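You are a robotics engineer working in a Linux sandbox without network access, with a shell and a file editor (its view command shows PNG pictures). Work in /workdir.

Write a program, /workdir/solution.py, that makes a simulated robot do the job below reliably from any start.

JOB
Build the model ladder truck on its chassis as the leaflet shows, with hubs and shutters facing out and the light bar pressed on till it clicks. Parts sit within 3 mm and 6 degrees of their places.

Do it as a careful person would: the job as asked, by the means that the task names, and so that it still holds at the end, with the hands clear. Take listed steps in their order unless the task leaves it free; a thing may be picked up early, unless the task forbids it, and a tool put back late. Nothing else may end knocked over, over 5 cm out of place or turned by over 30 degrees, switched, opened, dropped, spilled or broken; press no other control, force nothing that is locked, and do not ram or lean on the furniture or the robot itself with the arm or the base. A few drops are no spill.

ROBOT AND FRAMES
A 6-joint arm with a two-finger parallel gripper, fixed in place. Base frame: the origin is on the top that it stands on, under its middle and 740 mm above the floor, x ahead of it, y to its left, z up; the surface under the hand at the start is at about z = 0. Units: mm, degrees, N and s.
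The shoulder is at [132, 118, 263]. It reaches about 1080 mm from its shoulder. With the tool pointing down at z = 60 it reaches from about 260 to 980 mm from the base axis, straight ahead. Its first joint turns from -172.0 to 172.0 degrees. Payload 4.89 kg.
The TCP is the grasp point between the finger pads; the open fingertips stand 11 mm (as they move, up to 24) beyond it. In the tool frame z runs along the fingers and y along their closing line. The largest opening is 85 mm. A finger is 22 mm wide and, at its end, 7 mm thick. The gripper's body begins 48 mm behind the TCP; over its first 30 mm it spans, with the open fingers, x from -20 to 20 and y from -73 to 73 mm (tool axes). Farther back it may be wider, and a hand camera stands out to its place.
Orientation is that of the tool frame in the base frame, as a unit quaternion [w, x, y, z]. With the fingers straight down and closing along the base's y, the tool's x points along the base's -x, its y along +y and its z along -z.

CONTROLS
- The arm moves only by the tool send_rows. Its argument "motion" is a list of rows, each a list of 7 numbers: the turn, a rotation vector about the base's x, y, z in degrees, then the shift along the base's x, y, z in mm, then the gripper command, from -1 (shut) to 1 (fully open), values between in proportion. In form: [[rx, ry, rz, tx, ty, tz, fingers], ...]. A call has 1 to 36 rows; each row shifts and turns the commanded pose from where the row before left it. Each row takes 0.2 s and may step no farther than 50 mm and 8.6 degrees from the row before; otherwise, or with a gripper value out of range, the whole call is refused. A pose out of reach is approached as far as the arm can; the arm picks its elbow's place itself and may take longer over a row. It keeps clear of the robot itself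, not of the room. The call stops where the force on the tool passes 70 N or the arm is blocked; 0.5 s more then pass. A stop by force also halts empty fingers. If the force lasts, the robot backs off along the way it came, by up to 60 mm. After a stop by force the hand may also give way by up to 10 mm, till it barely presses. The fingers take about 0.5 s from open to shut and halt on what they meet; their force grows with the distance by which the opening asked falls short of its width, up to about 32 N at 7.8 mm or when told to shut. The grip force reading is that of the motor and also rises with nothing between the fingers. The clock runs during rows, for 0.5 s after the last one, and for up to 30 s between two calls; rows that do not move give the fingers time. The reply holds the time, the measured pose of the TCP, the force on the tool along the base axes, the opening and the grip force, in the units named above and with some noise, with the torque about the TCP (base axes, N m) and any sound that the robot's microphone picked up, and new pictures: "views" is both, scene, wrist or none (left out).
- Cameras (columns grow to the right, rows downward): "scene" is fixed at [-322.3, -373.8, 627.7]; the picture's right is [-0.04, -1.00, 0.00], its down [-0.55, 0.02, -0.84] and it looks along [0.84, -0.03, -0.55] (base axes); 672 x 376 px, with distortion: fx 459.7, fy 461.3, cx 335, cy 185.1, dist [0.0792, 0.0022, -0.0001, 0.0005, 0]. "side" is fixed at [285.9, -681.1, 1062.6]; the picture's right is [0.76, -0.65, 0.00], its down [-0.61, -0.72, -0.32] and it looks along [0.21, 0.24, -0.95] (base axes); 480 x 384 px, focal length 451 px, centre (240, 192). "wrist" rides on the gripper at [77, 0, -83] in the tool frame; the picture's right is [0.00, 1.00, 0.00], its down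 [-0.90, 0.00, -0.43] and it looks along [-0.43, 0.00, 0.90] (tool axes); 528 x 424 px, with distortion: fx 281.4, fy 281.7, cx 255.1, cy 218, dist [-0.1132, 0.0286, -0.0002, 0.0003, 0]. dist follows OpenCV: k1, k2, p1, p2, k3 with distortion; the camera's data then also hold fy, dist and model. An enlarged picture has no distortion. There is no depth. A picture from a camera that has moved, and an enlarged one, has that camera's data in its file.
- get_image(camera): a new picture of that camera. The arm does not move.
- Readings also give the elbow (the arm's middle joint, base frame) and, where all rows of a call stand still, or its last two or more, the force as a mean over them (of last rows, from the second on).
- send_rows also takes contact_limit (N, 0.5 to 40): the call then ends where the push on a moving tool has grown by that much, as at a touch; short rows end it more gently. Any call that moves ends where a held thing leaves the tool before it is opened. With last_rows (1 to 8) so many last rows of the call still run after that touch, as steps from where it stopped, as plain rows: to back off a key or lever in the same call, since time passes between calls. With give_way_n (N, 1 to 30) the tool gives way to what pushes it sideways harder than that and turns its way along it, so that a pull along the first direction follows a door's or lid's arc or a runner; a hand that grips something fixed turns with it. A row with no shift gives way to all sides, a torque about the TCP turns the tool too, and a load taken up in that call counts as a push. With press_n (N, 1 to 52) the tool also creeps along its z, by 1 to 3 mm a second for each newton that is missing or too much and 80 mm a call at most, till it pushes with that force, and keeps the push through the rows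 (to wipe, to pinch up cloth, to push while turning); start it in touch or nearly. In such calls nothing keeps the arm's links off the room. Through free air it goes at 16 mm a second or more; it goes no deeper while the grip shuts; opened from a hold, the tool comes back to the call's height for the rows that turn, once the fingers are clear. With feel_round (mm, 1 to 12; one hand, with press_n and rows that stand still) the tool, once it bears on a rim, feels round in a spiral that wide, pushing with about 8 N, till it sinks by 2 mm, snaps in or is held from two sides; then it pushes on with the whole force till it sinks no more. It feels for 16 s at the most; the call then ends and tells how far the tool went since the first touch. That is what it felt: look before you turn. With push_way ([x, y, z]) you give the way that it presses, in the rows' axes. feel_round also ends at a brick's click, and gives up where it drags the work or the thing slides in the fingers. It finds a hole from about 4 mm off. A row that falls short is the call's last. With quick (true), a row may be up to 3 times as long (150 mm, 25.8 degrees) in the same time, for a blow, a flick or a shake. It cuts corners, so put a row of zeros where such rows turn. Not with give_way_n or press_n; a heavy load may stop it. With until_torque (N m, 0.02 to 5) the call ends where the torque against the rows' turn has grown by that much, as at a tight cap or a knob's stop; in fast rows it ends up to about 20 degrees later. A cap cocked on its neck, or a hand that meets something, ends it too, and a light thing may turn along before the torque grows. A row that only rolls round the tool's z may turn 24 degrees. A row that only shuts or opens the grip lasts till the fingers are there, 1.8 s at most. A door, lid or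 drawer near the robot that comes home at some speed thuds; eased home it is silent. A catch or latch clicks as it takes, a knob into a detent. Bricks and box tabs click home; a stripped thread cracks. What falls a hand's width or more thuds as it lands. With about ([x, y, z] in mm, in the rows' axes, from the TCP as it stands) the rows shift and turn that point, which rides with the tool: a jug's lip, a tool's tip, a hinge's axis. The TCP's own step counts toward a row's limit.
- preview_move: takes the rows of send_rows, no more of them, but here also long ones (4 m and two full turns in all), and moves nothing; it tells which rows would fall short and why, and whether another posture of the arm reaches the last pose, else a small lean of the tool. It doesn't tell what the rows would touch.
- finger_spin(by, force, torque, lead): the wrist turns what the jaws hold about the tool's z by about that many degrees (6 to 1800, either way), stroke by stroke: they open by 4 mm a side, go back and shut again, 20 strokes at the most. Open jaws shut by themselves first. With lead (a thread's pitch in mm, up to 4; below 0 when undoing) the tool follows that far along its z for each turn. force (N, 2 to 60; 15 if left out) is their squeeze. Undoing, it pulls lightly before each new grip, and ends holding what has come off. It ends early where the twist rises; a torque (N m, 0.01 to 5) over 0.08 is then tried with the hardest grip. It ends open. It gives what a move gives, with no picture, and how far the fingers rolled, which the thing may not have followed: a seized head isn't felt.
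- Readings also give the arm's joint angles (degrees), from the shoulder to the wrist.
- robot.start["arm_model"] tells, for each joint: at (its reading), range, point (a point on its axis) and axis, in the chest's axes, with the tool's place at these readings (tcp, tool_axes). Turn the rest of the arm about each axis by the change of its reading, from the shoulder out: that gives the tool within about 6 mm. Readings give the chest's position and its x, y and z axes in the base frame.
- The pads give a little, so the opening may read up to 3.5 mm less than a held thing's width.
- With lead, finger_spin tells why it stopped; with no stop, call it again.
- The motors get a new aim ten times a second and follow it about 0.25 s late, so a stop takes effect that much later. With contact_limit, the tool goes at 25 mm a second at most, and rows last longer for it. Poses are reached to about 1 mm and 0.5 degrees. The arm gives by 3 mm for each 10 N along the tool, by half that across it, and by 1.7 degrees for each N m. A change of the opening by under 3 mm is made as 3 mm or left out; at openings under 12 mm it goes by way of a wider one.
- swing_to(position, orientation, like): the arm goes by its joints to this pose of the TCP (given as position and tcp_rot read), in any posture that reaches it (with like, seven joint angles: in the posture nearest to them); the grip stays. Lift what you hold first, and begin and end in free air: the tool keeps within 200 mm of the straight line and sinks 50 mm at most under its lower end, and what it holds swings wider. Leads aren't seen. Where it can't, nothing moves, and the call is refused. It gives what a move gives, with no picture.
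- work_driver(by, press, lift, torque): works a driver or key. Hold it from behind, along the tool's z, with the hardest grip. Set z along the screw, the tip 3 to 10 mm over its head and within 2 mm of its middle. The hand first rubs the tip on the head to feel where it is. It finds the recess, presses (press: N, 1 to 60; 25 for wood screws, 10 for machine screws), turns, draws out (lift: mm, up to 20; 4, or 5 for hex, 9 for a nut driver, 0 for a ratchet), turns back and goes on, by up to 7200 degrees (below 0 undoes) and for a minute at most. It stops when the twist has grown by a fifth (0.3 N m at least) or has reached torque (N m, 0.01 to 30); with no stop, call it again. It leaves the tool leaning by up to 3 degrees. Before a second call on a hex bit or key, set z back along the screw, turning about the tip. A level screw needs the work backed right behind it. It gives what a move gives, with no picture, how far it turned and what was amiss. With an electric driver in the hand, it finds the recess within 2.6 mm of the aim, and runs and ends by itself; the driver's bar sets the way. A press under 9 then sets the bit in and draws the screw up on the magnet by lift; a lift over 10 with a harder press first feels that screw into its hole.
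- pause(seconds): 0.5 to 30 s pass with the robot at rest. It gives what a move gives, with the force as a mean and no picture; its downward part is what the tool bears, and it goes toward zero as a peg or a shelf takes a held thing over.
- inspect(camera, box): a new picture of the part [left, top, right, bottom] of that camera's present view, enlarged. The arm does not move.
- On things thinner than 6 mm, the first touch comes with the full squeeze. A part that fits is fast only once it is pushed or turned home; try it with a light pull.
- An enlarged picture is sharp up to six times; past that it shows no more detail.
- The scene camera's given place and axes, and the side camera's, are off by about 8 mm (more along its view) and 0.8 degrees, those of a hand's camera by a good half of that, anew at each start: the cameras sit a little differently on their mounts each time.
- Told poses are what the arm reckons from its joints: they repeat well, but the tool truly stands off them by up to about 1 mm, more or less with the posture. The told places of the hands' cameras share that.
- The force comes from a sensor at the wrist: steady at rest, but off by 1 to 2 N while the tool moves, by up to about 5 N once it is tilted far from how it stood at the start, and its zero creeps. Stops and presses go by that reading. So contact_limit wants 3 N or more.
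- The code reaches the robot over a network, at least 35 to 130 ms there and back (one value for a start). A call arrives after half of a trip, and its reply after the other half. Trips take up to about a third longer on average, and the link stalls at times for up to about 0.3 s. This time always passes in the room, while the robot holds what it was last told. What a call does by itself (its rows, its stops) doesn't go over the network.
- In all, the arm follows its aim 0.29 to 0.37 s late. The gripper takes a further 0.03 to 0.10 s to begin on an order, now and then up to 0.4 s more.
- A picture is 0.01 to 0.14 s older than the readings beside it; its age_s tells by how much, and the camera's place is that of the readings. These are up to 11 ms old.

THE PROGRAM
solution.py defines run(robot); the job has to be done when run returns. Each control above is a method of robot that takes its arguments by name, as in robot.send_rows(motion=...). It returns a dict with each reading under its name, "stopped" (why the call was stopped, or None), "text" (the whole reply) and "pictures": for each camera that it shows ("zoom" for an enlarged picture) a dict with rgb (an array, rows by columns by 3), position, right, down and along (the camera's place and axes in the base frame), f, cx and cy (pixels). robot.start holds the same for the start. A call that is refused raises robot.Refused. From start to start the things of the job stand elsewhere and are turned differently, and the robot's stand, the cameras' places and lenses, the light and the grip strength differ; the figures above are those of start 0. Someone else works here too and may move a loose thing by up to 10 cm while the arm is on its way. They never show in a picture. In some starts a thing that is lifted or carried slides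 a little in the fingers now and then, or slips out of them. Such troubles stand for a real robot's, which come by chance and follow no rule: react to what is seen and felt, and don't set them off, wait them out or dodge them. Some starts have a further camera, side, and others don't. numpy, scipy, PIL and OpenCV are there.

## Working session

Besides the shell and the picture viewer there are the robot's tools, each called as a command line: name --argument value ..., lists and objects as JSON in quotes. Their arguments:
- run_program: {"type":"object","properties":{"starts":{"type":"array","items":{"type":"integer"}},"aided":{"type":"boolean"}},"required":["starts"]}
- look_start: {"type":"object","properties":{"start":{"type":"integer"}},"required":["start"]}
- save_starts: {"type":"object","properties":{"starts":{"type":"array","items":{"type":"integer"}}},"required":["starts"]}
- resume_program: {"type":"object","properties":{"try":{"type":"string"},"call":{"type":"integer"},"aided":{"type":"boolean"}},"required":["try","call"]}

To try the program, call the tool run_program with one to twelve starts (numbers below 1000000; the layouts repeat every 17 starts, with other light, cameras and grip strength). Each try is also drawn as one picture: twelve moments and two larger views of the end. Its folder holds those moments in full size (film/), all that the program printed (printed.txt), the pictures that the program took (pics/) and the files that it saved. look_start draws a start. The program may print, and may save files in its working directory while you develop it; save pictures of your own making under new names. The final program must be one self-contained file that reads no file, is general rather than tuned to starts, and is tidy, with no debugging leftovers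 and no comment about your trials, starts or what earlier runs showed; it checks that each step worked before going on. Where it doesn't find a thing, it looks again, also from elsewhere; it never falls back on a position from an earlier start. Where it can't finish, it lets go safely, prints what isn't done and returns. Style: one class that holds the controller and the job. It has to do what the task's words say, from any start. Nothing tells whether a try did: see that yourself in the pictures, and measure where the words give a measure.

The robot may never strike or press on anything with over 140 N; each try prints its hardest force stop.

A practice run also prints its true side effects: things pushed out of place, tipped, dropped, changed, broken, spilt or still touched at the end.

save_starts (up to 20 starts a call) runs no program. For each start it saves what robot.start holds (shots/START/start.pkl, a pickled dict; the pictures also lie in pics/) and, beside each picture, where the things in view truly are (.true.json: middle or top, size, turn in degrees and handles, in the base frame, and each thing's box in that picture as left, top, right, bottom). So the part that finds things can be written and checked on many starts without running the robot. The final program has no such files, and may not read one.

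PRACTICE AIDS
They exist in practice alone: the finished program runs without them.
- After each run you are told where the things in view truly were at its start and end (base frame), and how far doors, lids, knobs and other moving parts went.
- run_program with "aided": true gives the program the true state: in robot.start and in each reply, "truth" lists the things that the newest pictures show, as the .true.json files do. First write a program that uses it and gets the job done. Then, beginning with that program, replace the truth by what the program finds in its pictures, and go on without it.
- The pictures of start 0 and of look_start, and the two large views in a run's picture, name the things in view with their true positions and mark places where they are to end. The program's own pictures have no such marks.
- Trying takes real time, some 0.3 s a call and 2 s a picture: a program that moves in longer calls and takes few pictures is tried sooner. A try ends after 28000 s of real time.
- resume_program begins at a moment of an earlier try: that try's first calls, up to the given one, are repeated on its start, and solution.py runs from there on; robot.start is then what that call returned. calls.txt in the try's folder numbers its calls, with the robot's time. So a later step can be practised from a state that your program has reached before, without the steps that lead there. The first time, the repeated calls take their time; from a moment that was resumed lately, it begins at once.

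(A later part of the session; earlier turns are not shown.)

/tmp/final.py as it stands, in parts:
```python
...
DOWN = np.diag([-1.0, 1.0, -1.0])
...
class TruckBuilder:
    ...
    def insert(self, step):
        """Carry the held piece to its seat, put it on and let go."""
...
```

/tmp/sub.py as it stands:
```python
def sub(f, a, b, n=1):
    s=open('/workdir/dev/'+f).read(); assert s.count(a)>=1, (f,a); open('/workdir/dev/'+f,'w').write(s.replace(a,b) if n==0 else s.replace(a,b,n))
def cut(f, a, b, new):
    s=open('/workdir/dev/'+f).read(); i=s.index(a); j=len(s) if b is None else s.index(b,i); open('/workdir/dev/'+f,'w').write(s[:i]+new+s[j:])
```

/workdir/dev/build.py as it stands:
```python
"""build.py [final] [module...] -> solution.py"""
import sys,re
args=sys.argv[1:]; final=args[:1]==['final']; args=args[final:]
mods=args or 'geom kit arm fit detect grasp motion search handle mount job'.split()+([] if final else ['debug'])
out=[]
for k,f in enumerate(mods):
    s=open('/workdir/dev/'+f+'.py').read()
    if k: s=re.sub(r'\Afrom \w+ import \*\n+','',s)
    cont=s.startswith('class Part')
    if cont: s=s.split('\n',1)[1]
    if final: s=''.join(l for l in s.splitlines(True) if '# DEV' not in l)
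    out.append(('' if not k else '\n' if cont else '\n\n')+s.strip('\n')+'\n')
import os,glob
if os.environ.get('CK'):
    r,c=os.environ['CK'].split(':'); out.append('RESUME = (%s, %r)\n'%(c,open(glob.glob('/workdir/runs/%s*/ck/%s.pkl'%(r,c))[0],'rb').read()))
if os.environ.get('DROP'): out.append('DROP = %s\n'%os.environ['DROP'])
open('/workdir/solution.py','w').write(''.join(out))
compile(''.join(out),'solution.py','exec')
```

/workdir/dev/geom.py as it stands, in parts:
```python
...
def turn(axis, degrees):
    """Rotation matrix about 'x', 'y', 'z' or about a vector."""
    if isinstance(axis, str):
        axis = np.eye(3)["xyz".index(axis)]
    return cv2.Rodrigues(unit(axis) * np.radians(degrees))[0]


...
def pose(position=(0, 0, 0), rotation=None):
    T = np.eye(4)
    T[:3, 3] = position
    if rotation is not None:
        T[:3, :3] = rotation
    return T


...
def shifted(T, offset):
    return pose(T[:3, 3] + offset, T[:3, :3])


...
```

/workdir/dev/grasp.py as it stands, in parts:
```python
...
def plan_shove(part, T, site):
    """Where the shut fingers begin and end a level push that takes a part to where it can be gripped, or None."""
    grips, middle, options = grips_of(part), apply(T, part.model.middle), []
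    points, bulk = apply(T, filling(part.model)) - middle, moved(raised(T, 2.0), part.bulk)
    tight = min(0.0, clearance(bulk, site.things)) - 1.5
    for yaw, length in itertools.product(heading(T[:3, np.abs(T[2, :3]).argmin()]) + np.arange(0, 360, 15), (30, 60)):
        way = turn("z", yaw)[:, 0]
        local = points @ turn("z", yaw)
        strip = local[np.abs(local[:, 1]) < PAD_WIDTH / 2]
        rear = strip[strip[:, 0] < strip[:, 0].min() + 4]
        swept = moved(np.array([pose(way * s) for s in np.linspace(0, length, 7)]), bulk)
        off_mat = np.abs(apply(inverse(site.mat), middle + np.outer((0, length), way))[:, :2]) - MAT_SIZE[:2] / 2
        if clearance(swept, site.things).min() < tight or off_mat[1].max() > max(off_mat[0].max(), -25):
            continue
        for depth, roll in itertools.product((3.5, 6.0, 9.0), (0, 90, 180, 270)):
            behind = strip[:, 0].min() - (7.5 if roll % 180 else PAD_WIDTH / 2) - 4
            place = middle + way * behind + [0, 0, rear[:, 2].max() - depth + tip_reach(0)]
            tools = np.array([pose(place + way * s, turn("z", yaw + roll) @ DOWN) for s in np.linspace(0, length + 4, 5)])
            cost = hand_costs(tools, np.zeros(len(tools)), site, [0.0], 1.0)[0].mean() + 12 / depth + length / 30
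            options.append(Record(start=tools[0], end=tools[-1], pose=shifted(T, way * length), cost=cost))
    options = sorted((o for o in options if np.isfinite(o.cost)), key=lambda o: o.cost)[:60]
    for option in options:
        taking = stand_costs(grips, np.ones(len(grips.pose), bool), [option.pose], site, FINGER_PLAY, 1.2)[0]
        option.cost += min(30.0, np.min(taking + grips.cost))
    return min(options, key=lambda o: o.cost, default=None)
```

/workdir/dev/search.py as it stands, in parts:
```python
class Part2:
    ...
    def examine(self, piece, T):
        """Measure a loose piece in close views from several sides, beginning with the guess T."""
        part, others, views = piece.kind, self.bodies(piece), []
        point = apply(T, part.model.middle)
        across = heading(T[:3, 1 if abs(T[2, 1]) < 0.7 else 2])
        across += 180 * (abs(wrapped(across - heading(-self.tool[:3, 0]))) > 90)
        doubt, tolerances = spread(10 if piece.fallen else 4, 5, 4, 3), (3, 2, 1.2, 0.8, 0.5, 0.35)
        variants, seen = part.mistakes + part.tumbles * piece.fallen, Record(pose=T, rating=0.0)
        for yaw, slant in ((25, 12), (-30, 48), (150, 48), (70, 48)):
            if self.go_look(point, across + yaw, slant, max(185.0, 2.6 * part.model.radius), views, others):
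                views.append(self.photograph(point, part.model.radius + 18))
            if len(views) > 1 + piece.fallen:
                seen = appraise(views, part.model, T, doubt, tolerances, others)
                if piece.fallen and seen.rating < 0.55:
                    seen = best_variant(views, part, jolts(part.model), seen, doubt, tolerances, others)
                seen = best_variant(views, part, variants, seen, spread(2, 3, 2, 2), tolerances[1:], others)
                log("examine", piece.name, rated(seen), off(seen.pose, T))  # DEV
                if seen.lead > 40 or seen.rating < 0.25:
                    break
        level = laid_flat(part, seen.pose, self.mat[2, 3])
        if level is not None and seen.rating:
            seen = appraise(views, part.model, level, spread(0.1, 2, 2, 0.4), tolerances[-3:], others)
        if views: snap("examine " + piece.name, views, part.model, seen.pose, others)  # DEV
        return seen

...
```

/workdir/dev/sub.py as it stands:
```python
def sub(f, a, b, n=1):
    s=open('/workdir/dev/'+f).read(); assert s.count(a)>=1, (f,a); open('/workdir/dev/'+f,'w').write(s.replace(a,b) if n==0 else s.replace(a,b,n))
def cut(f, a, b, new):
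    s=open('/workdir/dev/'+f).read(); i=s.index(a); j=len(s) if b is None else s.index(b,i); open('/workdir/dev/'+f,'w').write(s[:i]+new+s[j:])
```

run_program --starts '[210,211,215,216,214,207,206,204,205,208,209,217]' --aided false

```text
start 210: the program ran to its end; ended at 826 s after 615 calls; force stops 0; side effects: none; picture: runs/032_start210/film.png
truly, at the start (base frame, mm): model truck chassis middle [770.0, 114.0, 34.0], turned 0.0 degrees; model wheel middle [676.0, 11.0, 23.0], turned 0.0 degrees; model wheel middle [738.0, 11.0, 23.0], turned 0.0 degrees; model wheel middle [800.0, 11.0, 23.0], turned 0.0 degrees; model wheel middle [862.0, 11.0, 23.0], turned 0.0 degrees; silver bumper middle [502.0, 207.0, 16.0], turned 34.0 degrees; cab floor middle [420.0, -54.0, 24.0], turned -180.0 degrees; red cab shell middle [526.0, 28.0, 28.0], turned -64.0 degrees; white cab roof middle [379.0, 112.0, 16.0], turned 75.0 degrees; silver pump house middle [463.0, 122.0, 30.0], turned 118.0 degrees; blue water tank middle [1080.0, 196.0, 26.0], turned 119.0 degrees; red side locker middle [944.0, 114.0, 23.0], turned -89.0 degrees; red side locker middle [1101.0, 42.0, 23.0], turned -3.0 degrees; silver top deck middle [1015.0, -22.0, 17.0], turned 0.0 degrees; yellow ladder pivot middle [993.0, -118.0, 24.0], turned -135.0 degrees; black ladder rest middle [564.0, -129.0, 22.0], turned -126.0 degrees
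truly, at the end (base frame, mm): model truck chassis middle [770.0, 114.0, 34.0], turned 0.0 degrees; model wheel middle [698.0, 91.0, 37.0], turned 0.0 degrees; model wheel middle [698.0, 138.0, 37.0], turned 180.0 degrees; model wheel middle [822.0, 90.0, 37.0], turned 180.0 degrees; model wheel middle [822.0, 138.0, 37.0], turned 0.0 degrees; silver bumper middle [658.0, 114.0, 48.0], turned 0.0 degrees; cab floor middle [698.0, 114.0, 68.0], turned 0.0 degrees; red cab shell middle [697.0, 115.0, 75.0], turned 0.0 degrees; white cab roof middle [697.0, 115.0, 99.0], turned 0.0 degrees; silver pump house middle [746.0, 114.0, 74.0], turned 0.0 degrees; blue water tank middle [822.0, 114.0, 70.0], turned 0.0 degrees; red side locker middle [822.0, 137.0, 67.0], turned 180.0 degrees; red side locker middle [570.0, 15.0, 23.0], turned 0.0 degrees; silver top deck middle [1015.0, -22.0, 17.0], turned 0.0 degrees; yellow ladder pivot middle [993.0, -118.0, 24.0], turned -135.0 degrees; black ladder rest middle [564.0, -129.0, 22.0], turned -126.0 degrees

start 211: the program ran to its end; ended at 611 s after 469 calls; force stops 0; side effects: none; picture: runs/032_start211/film.png
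truly, at the start (base frame, mm): model truck chassis middle [661.0, -428.0, 34.0], turned -45.0 degrees; model wheel middle [521.0, -435.0, 23.0], turned -45.0 degrees; model wheel middle [565.0, -479.0, 23.0], turned -45.0 degrees; model wheel middle [609.0, -522.0, 23.0], turned -45.0 degrees; model wheel middle [653.0, -566.0, 23.0], turned -45.0 degrees; silver bumper middle [483.0, -346.0, 18.0], turned 98.0 degrees; cab floor middle [487.0, -232.0, 24.0], turned -45.0 degrees; red cab shell middle [420.0, -298.0, 28.0], turned -45.0 degrees; white cab roof middle [393.0, -467.0, 18.0], turned 88.0 degrees; silver pump house middle [353.0, -207.0, 30.0], turned 61.0 degrees; blue water tank middle [908.0, -611.0, 26.0], turned -41.0 degrees; red side locker middle [821.0, -614.0, 23.0], turned -45.0 degrees; red side locker middle [826.0, -723.0, 23.0], turned 48.0 degrees; silver top deck middle [718.0, -696.0, 17.0], turned -137.0 degrees; yellow ladder pivot middle [604.0, -663.0, 24.0], turned -71.0 degrees; black ladder rest middle [284.0, -349.0, 22.0], turned -61.0 degrees
truly, at the end (base frame, mm): model truck chassis middle [678.0, -453.0, 34.0], turned -45.0 degrees; model wheel middle [386.0, -381.0, 23.0], turned 135.0 degrees; model wheel middle [545.0, -286.0, 23.0], turned -45.0 degrees; model wheel middle [611.0, -418.0, 37.0], turned 135.0 degrees; model wheel middle [698.0, -507.0, 37.0], turned 135.0 degrees; silver bumper middle [483.0, -346.0, 18.0], turned 98.0 degrees; cab floor middle [487.0, -232.0, 24.0], turned -45.0 degrees; red cab shell middle [420.0, -298.0, 28.0], turned -45.0 degrees; white cab roof middle [393.0, -467.0, 18.0], turned 88.0 degrees; silver pump house middle [353.0, -207.0, 30.0], turned 61.0 degrees; blue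 water tank middle [908.0, -611.0, 26.0], turned -41.0 degrees; red side locker middle [821.0, -614.0, 23.0], turned -45.0 degrees; red side locker middle [826.0, -723.0, 23.0], turned 48.0 degrees; silver top deck middle [718.0, -696.0, 17.0], turned -137.0 degrees; yellow ladder pivot middle [604.0, -663.0, 24.0], turned -71.0 degrees; black ladder rest middle [284.0, -349.0, 22.0], turned -61.0 degrees
At the wheel: the hand met something 9 mm before its goal.
At the wheel: the truck is not where it was.

start 215: the program did not end by itself; ended at 61 s after 87 calls; force stops 0; side effects: none; picture: runs/032_start215/film.png
truly, at the start (base frame, mm): model truck chassis middle [660.0, -429.0, 34.0], turned -45.0 degrees; model wheel middle [521.0, -435.0, 23.0], turned -45.0 degrees; model wheel middle [565.0, -479.0, 23.0], turned -45.0 degrees; model wheel middle [609.0, -522.0, 23.0], turned -45.0 degrees; model wheel middle [653.0, -566.0, 23.0], turned -45.0 degrees; silver bumper middle [331.0, -338.0, 18.0], turned 151.0 degrees; cab floor middle [543.0, -177.0, 22.0], turned 118.0 degrees; red cab shell middle [427.0, -161.0, 28.0], turned 8.0 degrees; white cab roof middle [426.0, -410.0, 18.0], turned 144.0 degrees; silver pump house middle [260.0, -301.0, 30.0], turned 79.0 degrees; blue water tank middle [918.0, -588.0, 26.0], turned -145.0 degrees; red side locker middle [821.0, -614.0, 23.0], turned -45.0 degrees; red side locker middle [673.0, -723.0, 23.0], turned -132.0 degrees; silver top deck middle [727.0, -769.0, 17.0], turned 63.0 degrees; yellow ladder pivot middle [700.0, -614.0, 24.0], turned 137.0 degrees; black ladder rest middle [436.0, -313.0, 22.0], turned -143.0 degrees
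truly, at the end (base frame, mm): model truck chassis middle [660.0, -429.0, 34.0], turned -45.0 degrees; model wheel middle [521.0, -435.0, 23.0], turned -45.0 degrees; model wheel middle [565.0, -479.0, 23.0], turned -45.0 degrees; model wheel middle [609.0, -522.0, 23.0], turned -45.0 degrees; model wheel middle [653.0, -566.0, 23.0], turned -45.0 degrees; silver bumper middle [331.0, -338.0, 18.0], turned 151.0 degrees; cab floor middle [543.0, -177.0, 22.0], turned 118.0 degrees; red cab shell middle [427.0, -161.0, 28.0], turned 8.0 degrees; white cab roof middle [426.0, -410.0, 18.0], turned 144.0 degrees; silver pump house middle [260.0, -301.0, 30.0], turned 79.0 degrees; blue water tank middle [918.0, -588.0, 26.0], turned -145.0 degrees; red side locker middle [821.0, -614.0, 23.0], turned -45.0 degrees; red side locker middle [673.0, -723.0, 23.0], turned -132.0 degrees; silver top deck middle [727.0, -769.0, 17.0], turned 63.0 degrees; yellow ladder pivot middle [700.0, -614.0, 24.0], turned 137.0 degrees; black ladder rest middle [436.0, -313.0, 22.0], turned -143.0 degrees

start 216: the program ran to its end; ended at 847 s after 610 calls; force stops 0; side effects: none; picture: runs/032_start216/film.png
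truly, at the start (base frame, mm): model truck chassis middle [625.0, -393.0, 34.0], turned -45.0 degrees; model wheel middle [486.0, -399.0, 23.0], turned -45.0 degrees; model wheel middle [530.0, -443.0, 23.0], turned -45.0 degrees; model wheel middle [573.0, -487.0, 23.0], turned -45.0 degrees; model wheel middle [617.0, -531.0, 23.0], turned -45.0 degrees; silver bumper middle [462.0, -191.0, 18.0], turned 18.0 degrees; cab floor middle [344.0, -247.0, 24.0], turned -87.0 degrees; red cab shell middle [216.0, -305.0, 28.0], turned 25.0 degrees; white cab roof middle [383.0, -123.0, 18.0], turned -29.0 degrees; silver pump house middle [415.0, -323.0, 30.0], turned -105.0 degrees; blue water tank middle [818.0, -532.0, 26.0], turned -54.0 degrees; red side locker middle [786.0, -579.0, 23.0], turned -45.0 degrees; red side locker middle [877.0, -626.0, 23.0], turned 51.0 degrees; silver top deck middle [697.0, -693.0, 17.0], turned -87.0 degrees; yellow ladder pivot middle [561.0, -658.0, 24.0], turned 109.0 degrees; black ladder rest middle [523.0, -139.0, 7.0], turned 167.0 degrees
truly, at the end (base frame, mm): model truck chassis middle [625.0, -393.0, 34.0], turned -45.0 degrees; model wheel middle [558.0, -359.0, 37.0], turned -45.0 degrees; model wheel middle [591.0, -326.0, 37.0], turned 135.0 degrees; model wheel middle [645.0, -447.0, 37.0], turned 135.0 degrees; model wheel middle [679.0, -413.0, 37.0], turned -45.0 degrees; silver bumper middle [546.0, -314.0, 48.0], turned -47.0 degrees; cab floor middle [575.0, -342.0, 68.0], turned -45.0 degrees; red cab shell middle [575.0, -342.0, 75.0], turned -45.0 degrees; white cab roof middle [575.0, -342.0, 99.0], turned -45.0 degrees; silver pump house middle [608.0, -376.0, 74.0], turned -45.0 degrees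; blue water tank middle [662.0, -430.0, 70.0], turned -45.0 degrees; red side locker middle [384.0, -351.0, 23.0], turned -45.0 degrees; red side locker middle [678.0, -414.0, 67.0], turned 135.0 degrees; silver top deck middle [697.0, -693.0, 17.0], turned -87.0 degrees; yellow ladder pivot middle [561.0, -658.0, 24.0], turned 109.0 degrees; black ladder rest middle [523.0, -139.0, 7.0], turned 167.0 degrees

start 214: the program ran to its end; ended at 788 s after 564 calls; force stops 0; side effects: none; picture: runs/032_start214/film.png
truly, at the start (base frame, mm): model truck chassis middle [661.0, -428.0, 34.0], turned -45.0 degrees; model wheel middle [521.0, -435.0, 23.0], turned -45.0 degrees; model wheel middle [565.0, -479.0, 23.0], turned -45.0 degrees; model wheel middle [609.0, -522.0, 23.0], turned -45.0 degrees; model wheel middle [653.0, -566.0, 23.0], turned -45.0 degrees; silver bumper middle [443.0, -336.0, 18.0], turned 135.0 degrees; cab floor middle [503.0, -274.0, 24.0], turned -55.0 degrees; red cab shell middle [399.0, -293.0, 28.0], turned -134.0 degrees; white cab roof middle [339.0, -386.0, 18.0], turned -104.0 degrees; silver pump house middle [397.0, -484.0, 30.0], turned 48.0 degrees; blue water tank middle [729.0, -653.0, 26.0], turned -49.0 degrees; red side locker middle [821.0, -614.0, 23.0], turned -45.0 degrees; red side locker middle [787.0, -648.0, 23.0], turned -45.0 degrees; silver top deck middle [747.0, -785.0, 17.0], turned -60.0 degrees; yellow ladder pivot middle [606.0, -689.0, 24.0], turned -47.0 degrees; black ladder rest middle [307.0, -303.0, 22.0], turned -160.0 degrees
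truly, at the end (base frame, mm): model truck chassis middle [661.0, -428.0, 34.0], turned -45.0 degrees; model wheel middle [593.0, -394.0, 37.0], turned -45.0 degrees; model wheel middle [626.0, -361.0, 37.0], turned 135.0 degrees; model wheel middle [680.0, -482.0, 37.0], turned 135.0 degrees; model wheel middle [714.0, -448.0, 37.0], turned -45.0 degrees; silver bumper middle [581.0, -349.0, 48.0], turned -45.0 degrees; cab floor middle [610.0, -378.0, 68.0], turned -45.0 degrees; red cab shell middle [609.0, -378.0, 75.0], turned -45.0 degrees; white cab roof middle [609.0, -378.0, 99.0], turned -45.0 degrees; silver pump house middle [643.0, -412.0, 74.0], turned 135.0 degrees; blue water tank middle [697.0, -465.0, 70.0], turned -45.0 degrees; red side locker middle [420.0, -387.0, 23.0], turned -45.0 degrees; red side locker middle [379.0, -430.0, 23.0], turned -45.0 degrees; silver top deck middle [747.0, -785.0, 17.0], turned -60.0 degrees; yellow ladder pivot middle [606.0, -689.0, 24.0], turned -47.0 degrees; black ladder rest middle [307.0, -303.0, 22.0], turned -160.0 degrees

start 207: the program ran to its end; ended at 1343 s after 945 calls; force stops 0; side effects: none; picture: runs/032_start207/film.png
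truly, at the start (base frame, mm): model truck chassis middle [590.0, -428.0, 34.0], turned -45.0 degrees; model wheel middle [450.0, -435.0, 23.0], turned -45.0 degrees; model wheel middle [494.0, -479.0, 23.0], turned -45.0 degrees; model wheel middle [538.0, -522.0, 23.0], turned -45.0 degrees; model wheel middle [582.0, -566.0, 23.0], turned -45.0 degrees; silver bumper middle [419.0, -266.0, 18.0], turned -137.0 degrees; cab floor middle [470.0, -176.0, 22.0], turned -74.0 degrees; red cab shell middle [192.0, -352.0, 28.0], turned 49.0 degrees; white cab roof middle [251.0, -288.0, 18.0], turned 64.0 degrees; silver pump house middle [378.0, -139.0, 30.0], turned 135.0 degrees; blue water tank middle [791.0, -574.0, 26.0], turned -45.0 degrees; red side locker middle [827.0, -655.0, 23.0], turned -131.0 degrees; red side locker middle [716.0, -648.0, 23.0], turned -45.0 degrees; silver top deck middle [708.0, -783.0, 17.0], turned 176.0 degrees; yellow ladder pivot middle [649.0, -692.0, 24.0], turned 165.0 degrees; black ladder rest middle [494.0, -663.0, 22.0], turned -136.0 degrees
truly, at the end (base frame, mm): model truck chassis middle [589.0, -428.0, 34.0], turned -45.0 degrees; model wheel middle [521.0, -394.0, 37.0], turned -45.0 degrees; model wheel middle [555.0, -360.0, 37.0], turned 135.0 degrees; model wheel middle [609.0, -482.0, 37.0], turned 135.0 degrees; model wheel middle [643.0, -448.0, 37.0], turned -45.0 degrees; silver bumper middle [510.0, -348.0, 48.0], turned -45.0 degrees; cab floor middle [538.0, -377.0, 68.0], turned -46.0 degrees; red cab shell middle [538.0, -377.0, 75.0], turned -46.0 degrees; white cab roof middle [538.0, -377.0, 99.0], turned -46.0 degrees; silver pump house middle [572.0, -411.0, 74.0], turned 135.0 degrees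; blue water tank middle [626.0, -465.0, 70.0], turned -45.0 degrees; red side locker middle [610.0, -480.0, 67.0], turned -45.0 degrees; red side locker middle [642.0, -449.0, 67.0], turned 135.0 degrees; silver top deck middle [625.0, -465.0, 89.0], turned -45.0 degrees; yellow ladder pivot middle [648.0, -487.0, 105.0], turned 135.0 degrees; black ladder rest middle [572.0, -410.0, 102.0], turned 135.0 degrees
At the cab roof: the cab roof is not where it was.
The truck is built.

start 206: the program ran to its end; ended at 882 s after 613 calls; force stops 0; side effects: none; picture: runs/032_start206/film.png
truly, at the start (base frame, mm): model truck chassis middle [590.0, -429.0, 34.0], turned -45.0 degrees; model wheel middle [450.0, -435.0, 23.0], turned -45.0 degrees; model wheel middle [494.0, -479.0, 23.0], turned -45.0 degrees; model wheel middle [538.0, -522.0, 23.0], turned -45.0 degrees; model wheel middle [582.0, -566.0, 23.0], turned -45.0 degrees; silver bumper middle [276.0, -219.0, 18.0], turned -19.0 degrees; cab floor middle [430.0, -257.0, 24.0], turned 89.0 degrees; red cab shell middle [346.0, -330.0, 28.0], turned -166.0 degrees; white cab roof middle [209.0, -337.0, 18.0], turned -132.0 degrees; silver pump house middle [278.0, -391.0, 30.0], turned 59.0 degrees; blue water tank middle [836.0, -659.0, 26.0], turned -139.0 degrees; red side locker middle [750.0, -614.0, 23.0], turned -45.0 degrees; red side locker middle [716.0, -648.0, 23.0], turned -45.0 degrees; silver top deck middle [667.0, -698.0, 17.0], turned -45.0 degrees; yellow ladder pivot middle [507.0, -674.0, 24.0], turned 172.0 degrees; black ladder rest middle [322.0, -445.0, 22.0], turned 1.0 degrees
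truly, at the end (base frame, mm): model truck chassis middle [590.0, -429.0, 34.0], turned -45.0 degrees; model wheel middle [522.0, -395.0, 37.0], turned -45.0 degrees; model wheel middle [556.0, -361.0, 37.0], turned 135.0 degrees; model wheel middle [610.0, -482.0, 37.0], turned 135.0 degrees; model wheel middle [643.0, -449.0, 37.0], turned -45.0 degrees; silver bumper middle [511.0, -349.0, 48.0], turned -45.0 degrees; cab floor middle [539.0, -377.0, 68.0], turned -45.0 degrees; red cab shell middle [539.0, -377.0, 75.0], turned -45.0 degrees; white cab roof middle [538.0, -377.0, 99.0], turned -45.0 degrees; silver pump house middle [572.0, -412.0, 74.0], turned -45.0 degrees; blue water tank middle [626.0, -465.0, 70.0], turned 135.0 degrees; red side locker middle [376.0, -359.0, 23.0], turned -45.0 degrees; red side locker middle [642.0, -449.0, 67.0], turned 135.0 degrees; silver top deck middle [667.0, -698.0, 17.0], turned -45.0 degrees; yellow ladder pivot middle [507.0, -674.0, 24.0], turned 172.0 degrees; black ladder rest middle [322.0, -445.0, 22.0], turned 1.0 degrees

start 204: the program did not end by itself; ended at 66 s after 87 calls; force stops 0; side effects: none; picture: runs/032_start204/film.png
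truly, at the start (base frame, mm): model truck chassis middle [590.0, -358.0, 34.0], turned -45.0 degrees; model wheel middle [450.0, -364.0, 23.0], turned -45.0 degrees; model wheel middle [494.0, -408.0, 23.0], turned -45.0 degrees; model wheel middle [538.0, -452.0, 23.0], turned -45.0 degrees; model wheel middle [582.0, -496.0, 23.0], turned -45.0 degrees; silver bumper middle [367.0, -86.0, 18.0], turned -142.0 degrees; cab floor middle [467.0, -180.0, 24.0], turned 180.0 degrees; red cab shell middle [385.0, -260.0, 28.0], turned -62.0 degrees; white cab roof middle [227.0, -309.0, 18.0], turned -110.0 degrees; silver pump house middle [195.0, -228.0, 30.0], turned 103.0 degrees; blue water tank middle [791.0, -503.0, 26.0], turned -45.0 degrees; red side locker middle [750.0, -544.0, 23.0], turned -45.0 degrees; red side locker middle [668.0, -576.0, 23.0], turned 62.0 degrees; silver top deck middle [713.0, -715.0, 17.0], turned 100.0 degrees; yellow ladder pivot middle [533.0, -604.0, 24.0], turned -31.0 degrees; black ladder rest middle [337.0, -106.0, 22.0], turned 40.0 degrees
truly, at the end (base frame, mm): model truck chassis middle [590.0, -358.0, 34.0], turned -45.0 degrees; model wheel middle [450.0, -364.0, 23.0], turned -45.0 degrees; model wheel middle [494.0, -408.0, 23.0], turned -45.0 degrees; model wheel middle [538.0, -452.0, 23.0], turned -45.0 degrees; model wheel middle [582.0, -496.0, 23.0], turned -45.0 degrees; silver bumper middle [367.0, -86.0, 18.0], turned -142.0 degrees; cab floor middle [467.0, -180.0, 24.0], turned 180.0 degrees; red cab shell middle [385.0, -260.0, 28.0], turned -62.0 degrees; white cab roof middle [227.0, -309.0, 18.0], turned -110.0 degrees; silver pump house middle [195.0, -228.0, 30.0], turned 103.0 degrees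; blue water tank middle [791.0, -503.0, 26.0], turned -45.0 degrees; red side locker middle [750.0, -544.0, 23.0], turned -45.0 degrees; red side locker middle [668.0, -576.0, 23.0], turned 62.0 degrees; silver top deck middle [713.0, -715.0, 17.0], turned 100.0 degrees; yellow ladder pivot middle [533.0, -604.0, 24.0], turned -31.0 degrees; black ladder rest middle [337.0, -106.0, 22.0], turned 40.0 degrees

start 205: the program ran to its end; ended at 1365 s after 968 calls; force stops 0; side effects: none; picture: runs/032_start205/film.png
truly, at the start (base frame, mm): model truck chassis middle [590.0, -358.0, 34.0], turned -45.0 degrees; model wheel middle [450.0, -364.0, 23.0], turned -45.0 degrees; model wheel middle [494.0, -408.0, 23.0], turned -45.0 degrees; model wheel middle [538.0, -452.0, 23.0], turned -45.0 degrees; model wheel middle [582.0, -496.0, 23.0], turned -45.0 degrees; silver bumper middle [447.0, -215.0, 18.0], turned -23.0 degrees; cab floor middle [409.0, -93.0, 24.0], turned -95.0 degrees; red cab shell middle [271.0, -155.0, 28.0], turned -153.0 degrees; white cab roof middle [336.0, -231.0, 18.0], turned 115.0 degrees; silver pump house middle [409.0, -287.0, 30.0], turned -45.0 degrees; blue water tank middle [848.0, -508.0, 26.0], turned -9.0 degrees; red side locker middle [784.0, -586.0, 23.0], turned -33.0 degrees; red side locker middle [712.0, -508.0, 23.0], turned 41.0 degrees; silver top deck middle [667.0, -627.0, 17.0], turned -45.0 degrees; yellow ladder pivot middle [559.0, -623.0, 24.0], turned -4.0 degrees; black ladder rest middle [347.0, -321.0, 22.0], turned -42.0 degrees
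truly, at the end (base frame, mm): model truck chassis middle [590.0, -358.0, 34.0], turned -45.0 degrees; model wheel middle [522.0, -324.0, 37.0], turned -45.0 degrees; model wheel middle [556.0, -290.0, 37.0], turned 135.0 degrees; model wheel middle [610.0, -411.0, 37.0], turned 135.0 degrees; model wheel middle [643.0, -378.0, 37.0], turned -45.0 degrees; silver bumper middle [511.0, -279.0, 48.0], turned -45.0 degrees; cab floor middle [540.0, -307.0, 68.0], turned -45.0 degrees; red cab shell middle [540.0, -307.0, 75.0], turned -45.0 degrees; white cab roof middle [539.0, -307.0, 99.0], turned -45.0 degrees; silver pump house middle [573.0, -341.0, 74.0], turned -45.0 degrees; blue water tank middle [627.0, -395.0, 70.0], turned -45.0 degrees; red side locker middle [611.0, -411.0, 67.0], turned -45.0 degrees; red side locker middle [643.0, -379.0, 67.0], turned 135.0 degrees; silver top deck middle [627.0, -395.0, 89.0], turned -45.0 degrees; yellow ladder pivot middle [649.0, -418.0, 105.0], turned -45.0 degrees; black ladder rest middle [573.0, -342.0, 102.0], turned 135.0 degrees
At the cab roof: the cab roof has slipped out of the fingers.
At the cab roof: the cab roof has slipped out of the fingers.
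The truck is built.

start 208: the program ran to its end; ended at 728 s after 537 calls; force stops 0; side effects: none; picture: runs/032_start208/film.png
truly, at the start (base frame, mm): model truck chassis middle [590.0, -358.0, 34.0], turned -45.0 degrees; model wheel middle [450.0, -364.0, 23.0], turned -45.0 degrees; model wheel middle [494.0, -408.0, 23.0], turned -45.0 degrees; model wheel middle [538.0, -452.0, 23.0], turned -45.0 degrees; model wheel middle [582.0, -496.0, 23.0], turned -45.0 degrees; silver bumper middle [368.0, -70.0, 18.0], turned 160.0 degrees; cab floor middle [446.0, -100.0, 24.0], turned -14.0 degrees; red cab shell middle [349.0, -228.0, 28.0], turned -45.0 degrees; white cab roof middle [194.0, -274.0, 18.0], turned 55.0 degrees; silver pump house middle [385.0, -375.0, 30.0], turned 135.0 degrees; blue water tank middle [804.0, -537.0, 26.0], turned -48.0 degrees; red side locker middle [833.0, -499.0, 23.0], turned -47.0 degrees; red side locker middle [768.0, -642.0, 23.0], turned -51.0 degrees; silver top deck middle [671.0, -722.0, 17.0], turned -71.0 degrees; yellow ladder pivot middle [308.0, -419.0, 24.0], turned -37.0 degrees; black ladder rest middle [346.0, -302.0, 22.0], turned -140.0 degrees
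truly, at the end (base frame, mm): model truck chassis middle [590.0, -358.0, 34.0], turned -45.0 degrees; model wheel middle [522.0, -324.0, 37.0], turned -45.0 degrees; model wheel middle [555.0, -290.0, 37.0], turned 135.0 degrees; model wheel middle [609.0, -411.0, 37.0], turned 135.0 degrees; model wheel middle [643.0, -378.0, 37.0], turned -45.0 degrees; silver bumper middle [510.0, -278.0, 48.0], turned -45.0 degrees; cab floor middle [539.0, -307.0, 68.0], turned -46.0 degrees; red cab shell middle [539.0, -307.0, 75.0], turned -46.0 degrees; white cab roof middle [539.0, -307.0, 99.0], turned -46.0 degrees; silver pump house middle [573.0, -341.0, 74.0], turned 135.0 degrees; blue water tank middle [626.0, -395.0, 70.0], turned -45.0 degrees; red side locker middle [590.0, -584.0, 23.0], turned -45.0 degrees; red side locker middle [768.0, -642.0, 23.0], turned -51.0 degrees; silver top deck middle [671.0, -722.0, 17.0], turned -71.0 degrees; yellow ladder pivot middle [308.0, -419.0, 24.0], turned -37.0 degrees; black ladder rest middle [346.0, -302.0, 22.0], turned -140.0 degrees

start 209: the program ran to its end; ended at 860 s after 667 calls; force stops 0; side effects: none; picture: runs/032_start209/film.png
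truly, at the start (base frame, mm): model truck chassis middle [590.0, -429.0, 34.0], turned -45.0 degrees; model wheel middle [450.0, -435.0, 23.0], turned -45.0 degrees; model wheel middle [494.0, -479.0, 23.0], turned -45.0 degrees; model wheel middle [538.0, -522.0, 23.0], turned -45.0 degrees; model wheel middle [582.0, -566.0, 23.0], turned -45.0 degrees; silver bumper middle [366.0, -434.0, 18.0], turned 8.0 degrees; cab floor middle [380.0, -180.0, 24.0], turned 173.0 degrees; red cab shell middle [393.0, -321.0, 28.0], turned -10.0 degrees; white cab roof middle [217.0, -357.0, 18.0], turned -29.0 degrees; silver pump house middle [472.0, -269.0, 30.0], turned -103.0 degrees; blue water tank middle [877.0, -590.0, 25.0], turned -179.0 degrees; red side locker middle [750.0, -614.0, 23.0], turned -45.0 degrees; red side locker middle [746.0, -672.0, 23.0], turned -30.0 degrees; silver top deck middle [675.0, -781.0, 17.0], turned 165.0 degrees; yellow ladder pivot middle [529.0, -653.0, 24.0], turned 155.0 degrees; black ladder rest middle [340.0, -491.0, 22.0], turned -32.0 degrees
truly, at the end (base frame, mm): model truck chassis middle [590.0, -429.0, 34.0], turned -45.0 degrees; model wheel middle [522.0, -394.0, 37.0], turned -45.0 degrees; model wheel middle [556.0, -361.0, 37.0], turned 135.0 degrees; model wheel middle [610.0, -482.0, 37.0], turned 135.0 degrees; model wheel middle [643.0, -449.0, 37.0], turned -45.0 degrees; silver bumper middle [511.0, -349.0, 48.0], turned -45.0 degrees; cab floor middle [539.0, -378.0, 68.0], turned -45.0 degrees; red cab shell middle [539.0, -378.0, 75.0], turned -45.0 degrees; white cab roof middle [539.0, -378.0, 99.0], turned -45.0 degrees; silver pump house middle [573.0, -412.0, 74.0], turned 135.0 degrees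; blue water tank middle [627.0, -465.0, 70.0], turned -45.0 degrees; red side locker middle [362.0, -372.0, 23.0], turned -45.0 degrees; red side locker middle [377.0, -303.0, 23.0], turned -45.0 degrees; silver top deck middle [675.0, -781.0, 17.0], turned 165.0 degrees; yellow ladder pivot middle [529.0, -653.0, 24.0], turned 155.0 degrees; black ladder rest middle [340.0, -492.0, 22.0], turned -32.0 degrees
At the cab floor: the cab floor has slipped out of the fingers.
At the cab shell: the cab shell is not where it was.

start 217: the program ran to its end; ended at 776 s after 544 calls; force stops 0; side effects: none; picture: runs/032_start217/film.png
truly, at the start (base frame, mm): model truck chassis middle [554.0, -322.0, 34.0], turned -45.0 degrees; model wheel middle [415.0, -329.0, 23.0], turned -45.0 degrees; model wheel middle [459.0, -373.0, 23.0], turned -45.0 degrees; model wheel middle [503.0, -416.0, 23.0], turned -45.0 degrees; model wheel middle [547.0, -460.0, 23.0], turned -45.0 degrees; silver bumper middle [325.0, -194.0, 18.0], turned 128.0 degrees; cab floor middle [292.0, -70.0, 24.0], turned 50.0 degrees; red cab shell middle [233.0, -230.0, 28.0], turned -112.0 degrees; white cab roof middle [418.0, -118.0, 18.0], turned -37.0 degrees; silver pump house middle [315.0, -414.0, 30.0], turned 3.0 degrees; blue water tank middle [841.0, -499.0, 26.0], turned 171.0 degrees; red side locker middle [715.0, -508.0, 23.0], turned -45.0 degrees; red side locker middle [681.0, -542.0, 23.0], turned -45.0 degrees; silver top deck middle [631.0, -592.0, 17.0], turned -45.0 degrees; yellow ladder pivot middle [554.0, -649.0, 24.0], turned -143.0 degrees; black ladder rest middle [207.0, -144.0, 22.0], turned 19.0 degrees
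truly, at the end (base frame, mm): model truck chassis middle [554.0, -323.0, 34.0], turned -45.0 degrees; model wheel middle [487.0, -288.0, 37.0], turned -45.0 degrees; model wheel middle [520.0, -255.0, 37.0], turned 135.0 degrees; model wheel middle [574.0, -376.0, 37.0], turned 135.0 degrees; model wheel middle [608.0, -343.0, 37.0], turned -45.0 degrees; silver bumper middle [475.0, -243.0, 48.0], turned -45.0 degrees; cab floor middle [504.0, -272.0, 68.0], turned -45.0 degrees; red cab shell middle [504.0, -272.0, 75.0], turned -45.0 degrees; white cab roof middle [503.0, -272.0, 99.0], turned -45.0 degrees; silver pump house middle [537.0, -306.0, 74.0], turned 135.0 degrees; blue water tank middle [591.0, -359.0, 70.0], turned -45.0 degrees; red side locker middle [735.0, -482.0, 23.0], turned -15.0 degrees; red side locker middle [681.0, -542.0, 23.0], turned -45.0 degrees; silver top deck middle [631.0, -592.0, 17.0], turned -45.0 degrees; yellow ladder pivot middle [554.0, -649.0, 24.0], turned -143.0 degrees; black ladder rest middle [207.0, -144.0, 22.0], turned 19.0 degrees
```

```bash
cd /workdir; for s in 210 211 216 214 206 208 209 217; do echo "# $s"; tail -n 9 runs/032_start$s/log.txt | cut -c1-200; done; for s in 215 204; do echo "# $s"; cat runs/032_start$s/log.txt runs/032_start$s/printed.txt| cut -c1-200; done; free -m
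```

```text
# 210
    ~~~~~~~~~~~^^^^^^^
  File "solution.py", line 1783, in locate
    seen = self.examine(piece, T)
  File "solution.py", line 1750, in examine
    variants, seen = part.mistakes + part.tumbles * piece.fallen, Record(pose=T, rating=0.0)
                                     ~~~~~~~~~~~~~^~~~~~~~~~~~~~
TypeError: can't multiply sequence by non-int of type 'numpy.bool'

615 END real 1249 s
# 211
    ~~~~~~~~~~~^^^^^^^
  File "solution.py", line 1783, in locate
    seen = self.examine(piece, T)
  File "solution.py", line 1750, in examine
    variants, seen = part.mistakes + part.tumbles * piece.fallen, Record(pose=T, rating=0.0)
                                     ~~~~~~~~~~~~~^~~~~~~~~~~~~~
TypeError: can't multiply sequence by non-int of type 'numpy.bool'

469 END real 991 s
# 216
    ~~~~~~~~~~~^^^^^^^
  File "solution.py", line 1783, in locate
    seen = self.examine(piece, T)
  File "solution.py", line 1750, in examine
    variants, seen = part.mistakes + part.tumbles * piece.fallen, Record(pose=T, rating=0.0)
                                     ~~~~~~~~~~~~~^~~~~~~~~~~~~~
TypeError: can't multiply sequence by non-int of type 'numpy.bool'

610 END real 1293 s
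# 214
    ~~~~~~~~~~~^^^^^^^
  File "solution.py", line 1783, in locate
    seen = self.examine(piece, T)
  File "solution.py", line 1750, in examine
    variants, seen = part.mistakes + part.tumbles * piece.fallen, Record(pose=T, rating=0.0)
                                     ~~~~~~~~~~~~~^~~~~~~~~~~~~~
TypeError: can't multiply sequence by non-int of type 'numpy.bool'

564 END real 1157 s
# 206
    ~~~~~~~~~~~^^^^^^^
  File "solution.py", line 1783, in locate
    seen = self.examine(piece, T)
  File "solution.py", line 1750, in examine
    variants, seen = part.mistakes + part.tumbles * piece.fallen, Record(pose=T, rating=0.0)
                                     ~~~~~~~~~~~~~^~~~~~~~~~~~~~
TypeError: can't multiply sequence by non-int of type 'numpy.bool'

613 END real 1227 s
# 208
    ~~~~~~~~~~~^^^^^^^
  File "solution.py", line 1783, in locate
    seen = self.examine(piece, T)
  File "solution.py", line 1750, in examine
    variants, seen = part.mistakes + part.tumbles * piece.fallen, Record(pose=T, rating=0.0)
                                     ~~~~~~~~~~~~~^~~~~~~~~~~~~~
TypeError: can't multiply sequence by non-int of type 'numpy.bool'

537 END real 1082 s
# 209
    ~~~~~~~~~~~^^^^^^^
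  File "solution.py", line 1783, in locate
    seen = self.examine(piece, T)
  File "solution.py", line 1750, in examine
    variants, seen = part.mistakes + part.tumbles * piece.fallen, Record(pose=T, rating=0.0)
                                     ~~~~~~~~~~~~~^~~~~~~~~~~~~~
TypeError: can't multiply sequence by non-int of type 'numpy.bool'

667 END real 1293 s
# 217
    ~~~~~~~~~~~^^^^^^^
  File "solution.py", line 1783, in locate
    seen = self.examine(piece, T)
  File "solution.py", line 1750, in examine
    variants, seen = part.mistakes + part.tumbles * piece.fallen, Record(pose=T, rating=0.0)
                                     ~~~~~~~~~~~~~^~~~~~~~~~~~~~
TypeError: can't multiply sequence by non-int of type 'numpy.bool'

544 END real 1170 s
# 215
87 calibrated [ 5.93 -7.11  0.54 -0.05  0.35  0.31] [ 660.26 -428.3     8.56] -45.1 0.8 [10. -5.  0.]
# 204
87 calibrated [ 0.9   2.2  -2.43  0.06 -0.19 -0.37] [ 590.07 -358.44    8.4 ] -44.96 0.78 [0. 0. 0.]
               total        used        free      shared  buff/cache   available
Mem:            3984         380        3467          13         385        3604
Swap:              0           0           0
```

```bash
cd /workdir; cat > /tmp/e9.py <<'E'
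import sys; sys.path.insert(0,'/workdir/dev')
from sub import *
sub('search.py','variants, seen = part.mistakes + part.tumbles * piece.fallen, Record(pose=T, rating=0.0)','variants, seen = part.mistakes + (part.tumbles if piece.fallen else []), Record(pose=T, rating=0.0)')
sub('search.py','if len(views) > 1 + piece.fallen:','if len(views) > (2 if piece.fallen else 1):')
sub('grasp.py','''            tools = np.array([pose(place + way * s, turn("z", yaw + roll) @ DOWN) for s in np.linspace(0, length + 4, 5)])
''','''            start = pose(place, turn("z", yaw + roll) @ DOWN)
            tools = np.array([shifted(start, way * s) for s in np.linspace(0, length + 4, 5)])
''')
E
python /tmp/e9.py; python dev/build.py; sed -n '/^def make_view/,$p' dev/geom.py
```

```text
def make_view(picture):
    """An undistorted picture with its camera; integer coordinates are pixel centres."""
    rgb, f = picture["rgb"], picture["f"]
    centre = np.array([picture["cx"], picture["cy"]]) - 0.5
    if "dist" in picture:
        lens = np.array([[f, 0, centre[0]], [0, picture.get("fy", f), centre[1]], [0, 0, 1]])
        ideal = np.array([[f, 0, centre[0]], [0, f, centre[1]], [0, 0, 1]])
        maps = cv2.initUndistortRectifyMap(lens, np.array(picture["dist"], float), None, ideal,
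                                           rgb.shape[1::-1], cv2.CV_32FC1)
        rgb = cv2.remap(rgb, *maps, cv2.INTER_CUBIC, borderMode=cv2.BORDER_REPLICATE)
    camera = squared(pose(picture["position"], np.array([picture["right"], picture["down"], picture["along"]]).T))
    tone = cv2.GaussianBlur(np.sqrt(rgb.astype(np.float32) + 8) * 16, (0, 0), 0.8)
    return Record(rgb=rgb, tone=tone, f=f, centre=centre, size=np.array(rgb.shape[1::-1]),
                  told=camera, camera=camera, blockers=[])


def project(view, points):
    """Pixels and depths of points."""
    q = (np.asarray(points, float) - view.camera[:3, 3]) @ view.camera[:3, :3]
    return view.centre + view.f * q[..., :2] / np.maximum(q[..., 2:], 1e-6), q[..., 2]


def sight(view, pixels):
    """Unit rays through pixels."""
    q = (np.asarray(pixels, float) - view.centre) / view.f
    return unit(np.concatenate([q, np.ones_like(q[..., :1])], -1)) @ view.camera[:3, :3].T


def inside(view, pixels, margin=0):
    return np.all((pixels >= margin) & (pixels <= view.size - 1 - margin), -1)


def sample(image, pixels):
    flat = np.asarray(pixels, np.float32).reshape(-1, 2)
    padded = np.resize(flat, (-(-len(flat) // 1024), 1024, 2))
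    values = cv2.remap(image, padded, None, cv2.INTER_LINEAR, borderMode=cv2.BORDER_REPLICATE)
    return values.reshape(-1, *image.shape[2:])[:len(flat)].reshape(*np.shape(pixels)[:-1], *image.shape[2:])


# ---------------------------------------------------------------- fitting models to edges

def edge_points(model, origin, edge, share):
    """Where rounded edges show from the origin, in the model's frame."""
    along = model.end[edge] - model.start[edge]
    points = model.start[edge] + share[:, None] * along
    a, b = model.normals[model.left[edge]], model.normals[model.right[edge]]
    ray = unit(points - origin)
    crease = (np.sum(a * ray, 1) < 0) & (np.sum(b * ray, 1) < 0)
    outward = unit(np.cross(along, ray))
    outward *= np.sign(np.sum(outward * (a + b), 1))[:, None]
    outward[crease] = unit(a + b)[crease]
    axis = (a + b) / (1 + np.sum(a * b, 1))[:, None]
    return points + model.bevel[edge, None] * (outward - axis), unit(along)


def visible_edges(view, model, T, spacing, others=()):
    """Points spread over the edges that the view shows of the model at T."""
    eye = view.camera[:3, 3]
    origin = (eye - T[:3, 3]) @ T[:3, :3]
    facing = model.normals @ origin > model.offsets
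    a, b = facing[model.left], facing[model.right]
    edges = np.flatnonzero((a != b) | (a & model.sharp))
    ends = project(view, apply(T, np.stack([model.start[edges], model.end[edges]])))[0]
    run = np.r_[0, np.cumsum(np.minimum(np.linalg.norm(ends[1] - ends[0], axis=1), 4000))]
    stations = np.arange(spacing / 2, run[-1], spacing)
    slot = np.searchsorted(run, stations) - 1
    edge, share = edges[slot], (stations - run[slot]) / np.diff(run)[slot]
    local, along = edge_points(model, origin, edge, share)
    points = apply(T, local)
    pixels, depth = project(view, points)
    keep = np.flatnonzero(inside(view, pixels, 4) & (depth > 20))
    points, pixels, depth = points[keep], pixels[keep], depth[keep]
    tangent = unit(project(view, points + along[keep] @ T[:3, :3].T * 0.1)[0] - pixels)
    normal = np.c_[-tangent[:, 1], tangent[:, 0]]
    reach = np.linalg.norm(points - eye, axis=1)
    bevel = model.bevel[edge[keep]]
    aside = normal * ((0.12 + 0.45 * bevel) * view.f / depth)[:, None]
    distance, face = cast(model, T, eye, sight(view, np.vstack([pixels - aside, pixels + aside])))
    distance, face = distance.reshape(2, -1), face.reshape(2, -1)
    own = (face == model.left[edge[keep]]) | (face == model.right[edge[keep]])
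    covered = (distance < reach - 1.5 - 2 * bevel) & ~own
    level = np.sum(model.normals[face[0]] * model.normals[face[1]], 1) > 0.88
    step = np.abs(np.minimum(distance[0], 1e6) - np.minimum(distance[1], 1e6)) > 2.0
    colour = np.where(face >= 0, model.colour[face], -1)
    shows = ~covered.any(0) & (face >= 0).any(0) & (~level | step | (colour[0] != colour[1]))
    shows &= own.any(0) | (np.abs(distance - reach) < 1.0).any(0)
    for offset in (-3, 3):
        rays = sight(view, pixels + offset * normal)
        shows &= cast_all(list(view.blockers) + list(others), eye, rays) > reach - 1.0
    return Record(local=local[keep[shows]], normal=normal[shows])


def edge_contrast(view, pixels, normal, reach):
    """Contrast across edges, at steps of one pixel out to either side."""
    steps = np.arange(-reach - 2, reach + 3)
    tangent = np.c_[normal[:, 1], -normal[:, 0]]
    line = pixels[:, None] + steps[:, None] * normal[:, None]
    tone = sum(sample(view.tone, line + k * tangent[:, None]) for k in (-1.5, 0, 1.5)) / 3
    return np.linalg.norm(tone[:, 2:] - tone[:, :-2], axis=2) / 2


def find_edges(view, pixels, normal, reach, count=4):
    """The clearest edges along each normal: their offsets (pixels) and weights."""
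    contrast = edge_contrast(view, pixels, normal, reach)
    before, middle, after = contrast[:, :-2], contrast[:, 1:-1], contrast[:, 2:]
    peaks = np.where((middle >= before) & (middle > after) & (middle > 1.5), middle, 0)
    best = np.argsort(-peaks, 1)[:, :count]
    before, middle, after, height = (np.take_along_axis(c, best, 1) for c in (before, middle, after, peaks))
    offset = best - reach + 0.5 * (after - before) / np.maximum(2 * middle - before - after, 1e-6) * (height > 0)
    return offset, height ** 2 / (height ** 2 + 6.0 ** 2) * (height / np.maximum(height[:, :1], 1e-6)) ** 0.5


def match_edges(view, model, T, reach, spacing, others=()):
    """Pair the model's visible edges with candidates in the picture."""
    match = visible_edges(view, model, T, spacing, others)
    match.view = view
    if len(match.local):
        pixels = project(view, apply(T, match.local))[0]
        offset, match.weight = find_edges(view, pixels, match.normal, reach)
        match.found = np.sum(pixels * match.normal, 1)[:, None] + offset
    return match


def edge_errors(match, points, tolerance):
    """Error (pixels), weight and the error's gradient for each matched point."""
    view = match.view
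    pixels, depth = project(view, points)
    error = match.found - np.sum(pixels * match.normal, 1)[:, None]
    weight = match.weight * np.exp(-0.5 * (error / tolerance) ** 2)
    total = weight.sum(1)
    error = np.sum(weight * error, 1) / np.maximum(total, 1e-12)
    lateral = np.sum((pixels - view.centre) * match.normal, 1)
    gradient = np.c_[view.f * match.normal, -lateral] / depth[:, None] @ view.camera[:3, :3].T
    return error, total / (total + 0.15), gradient
```

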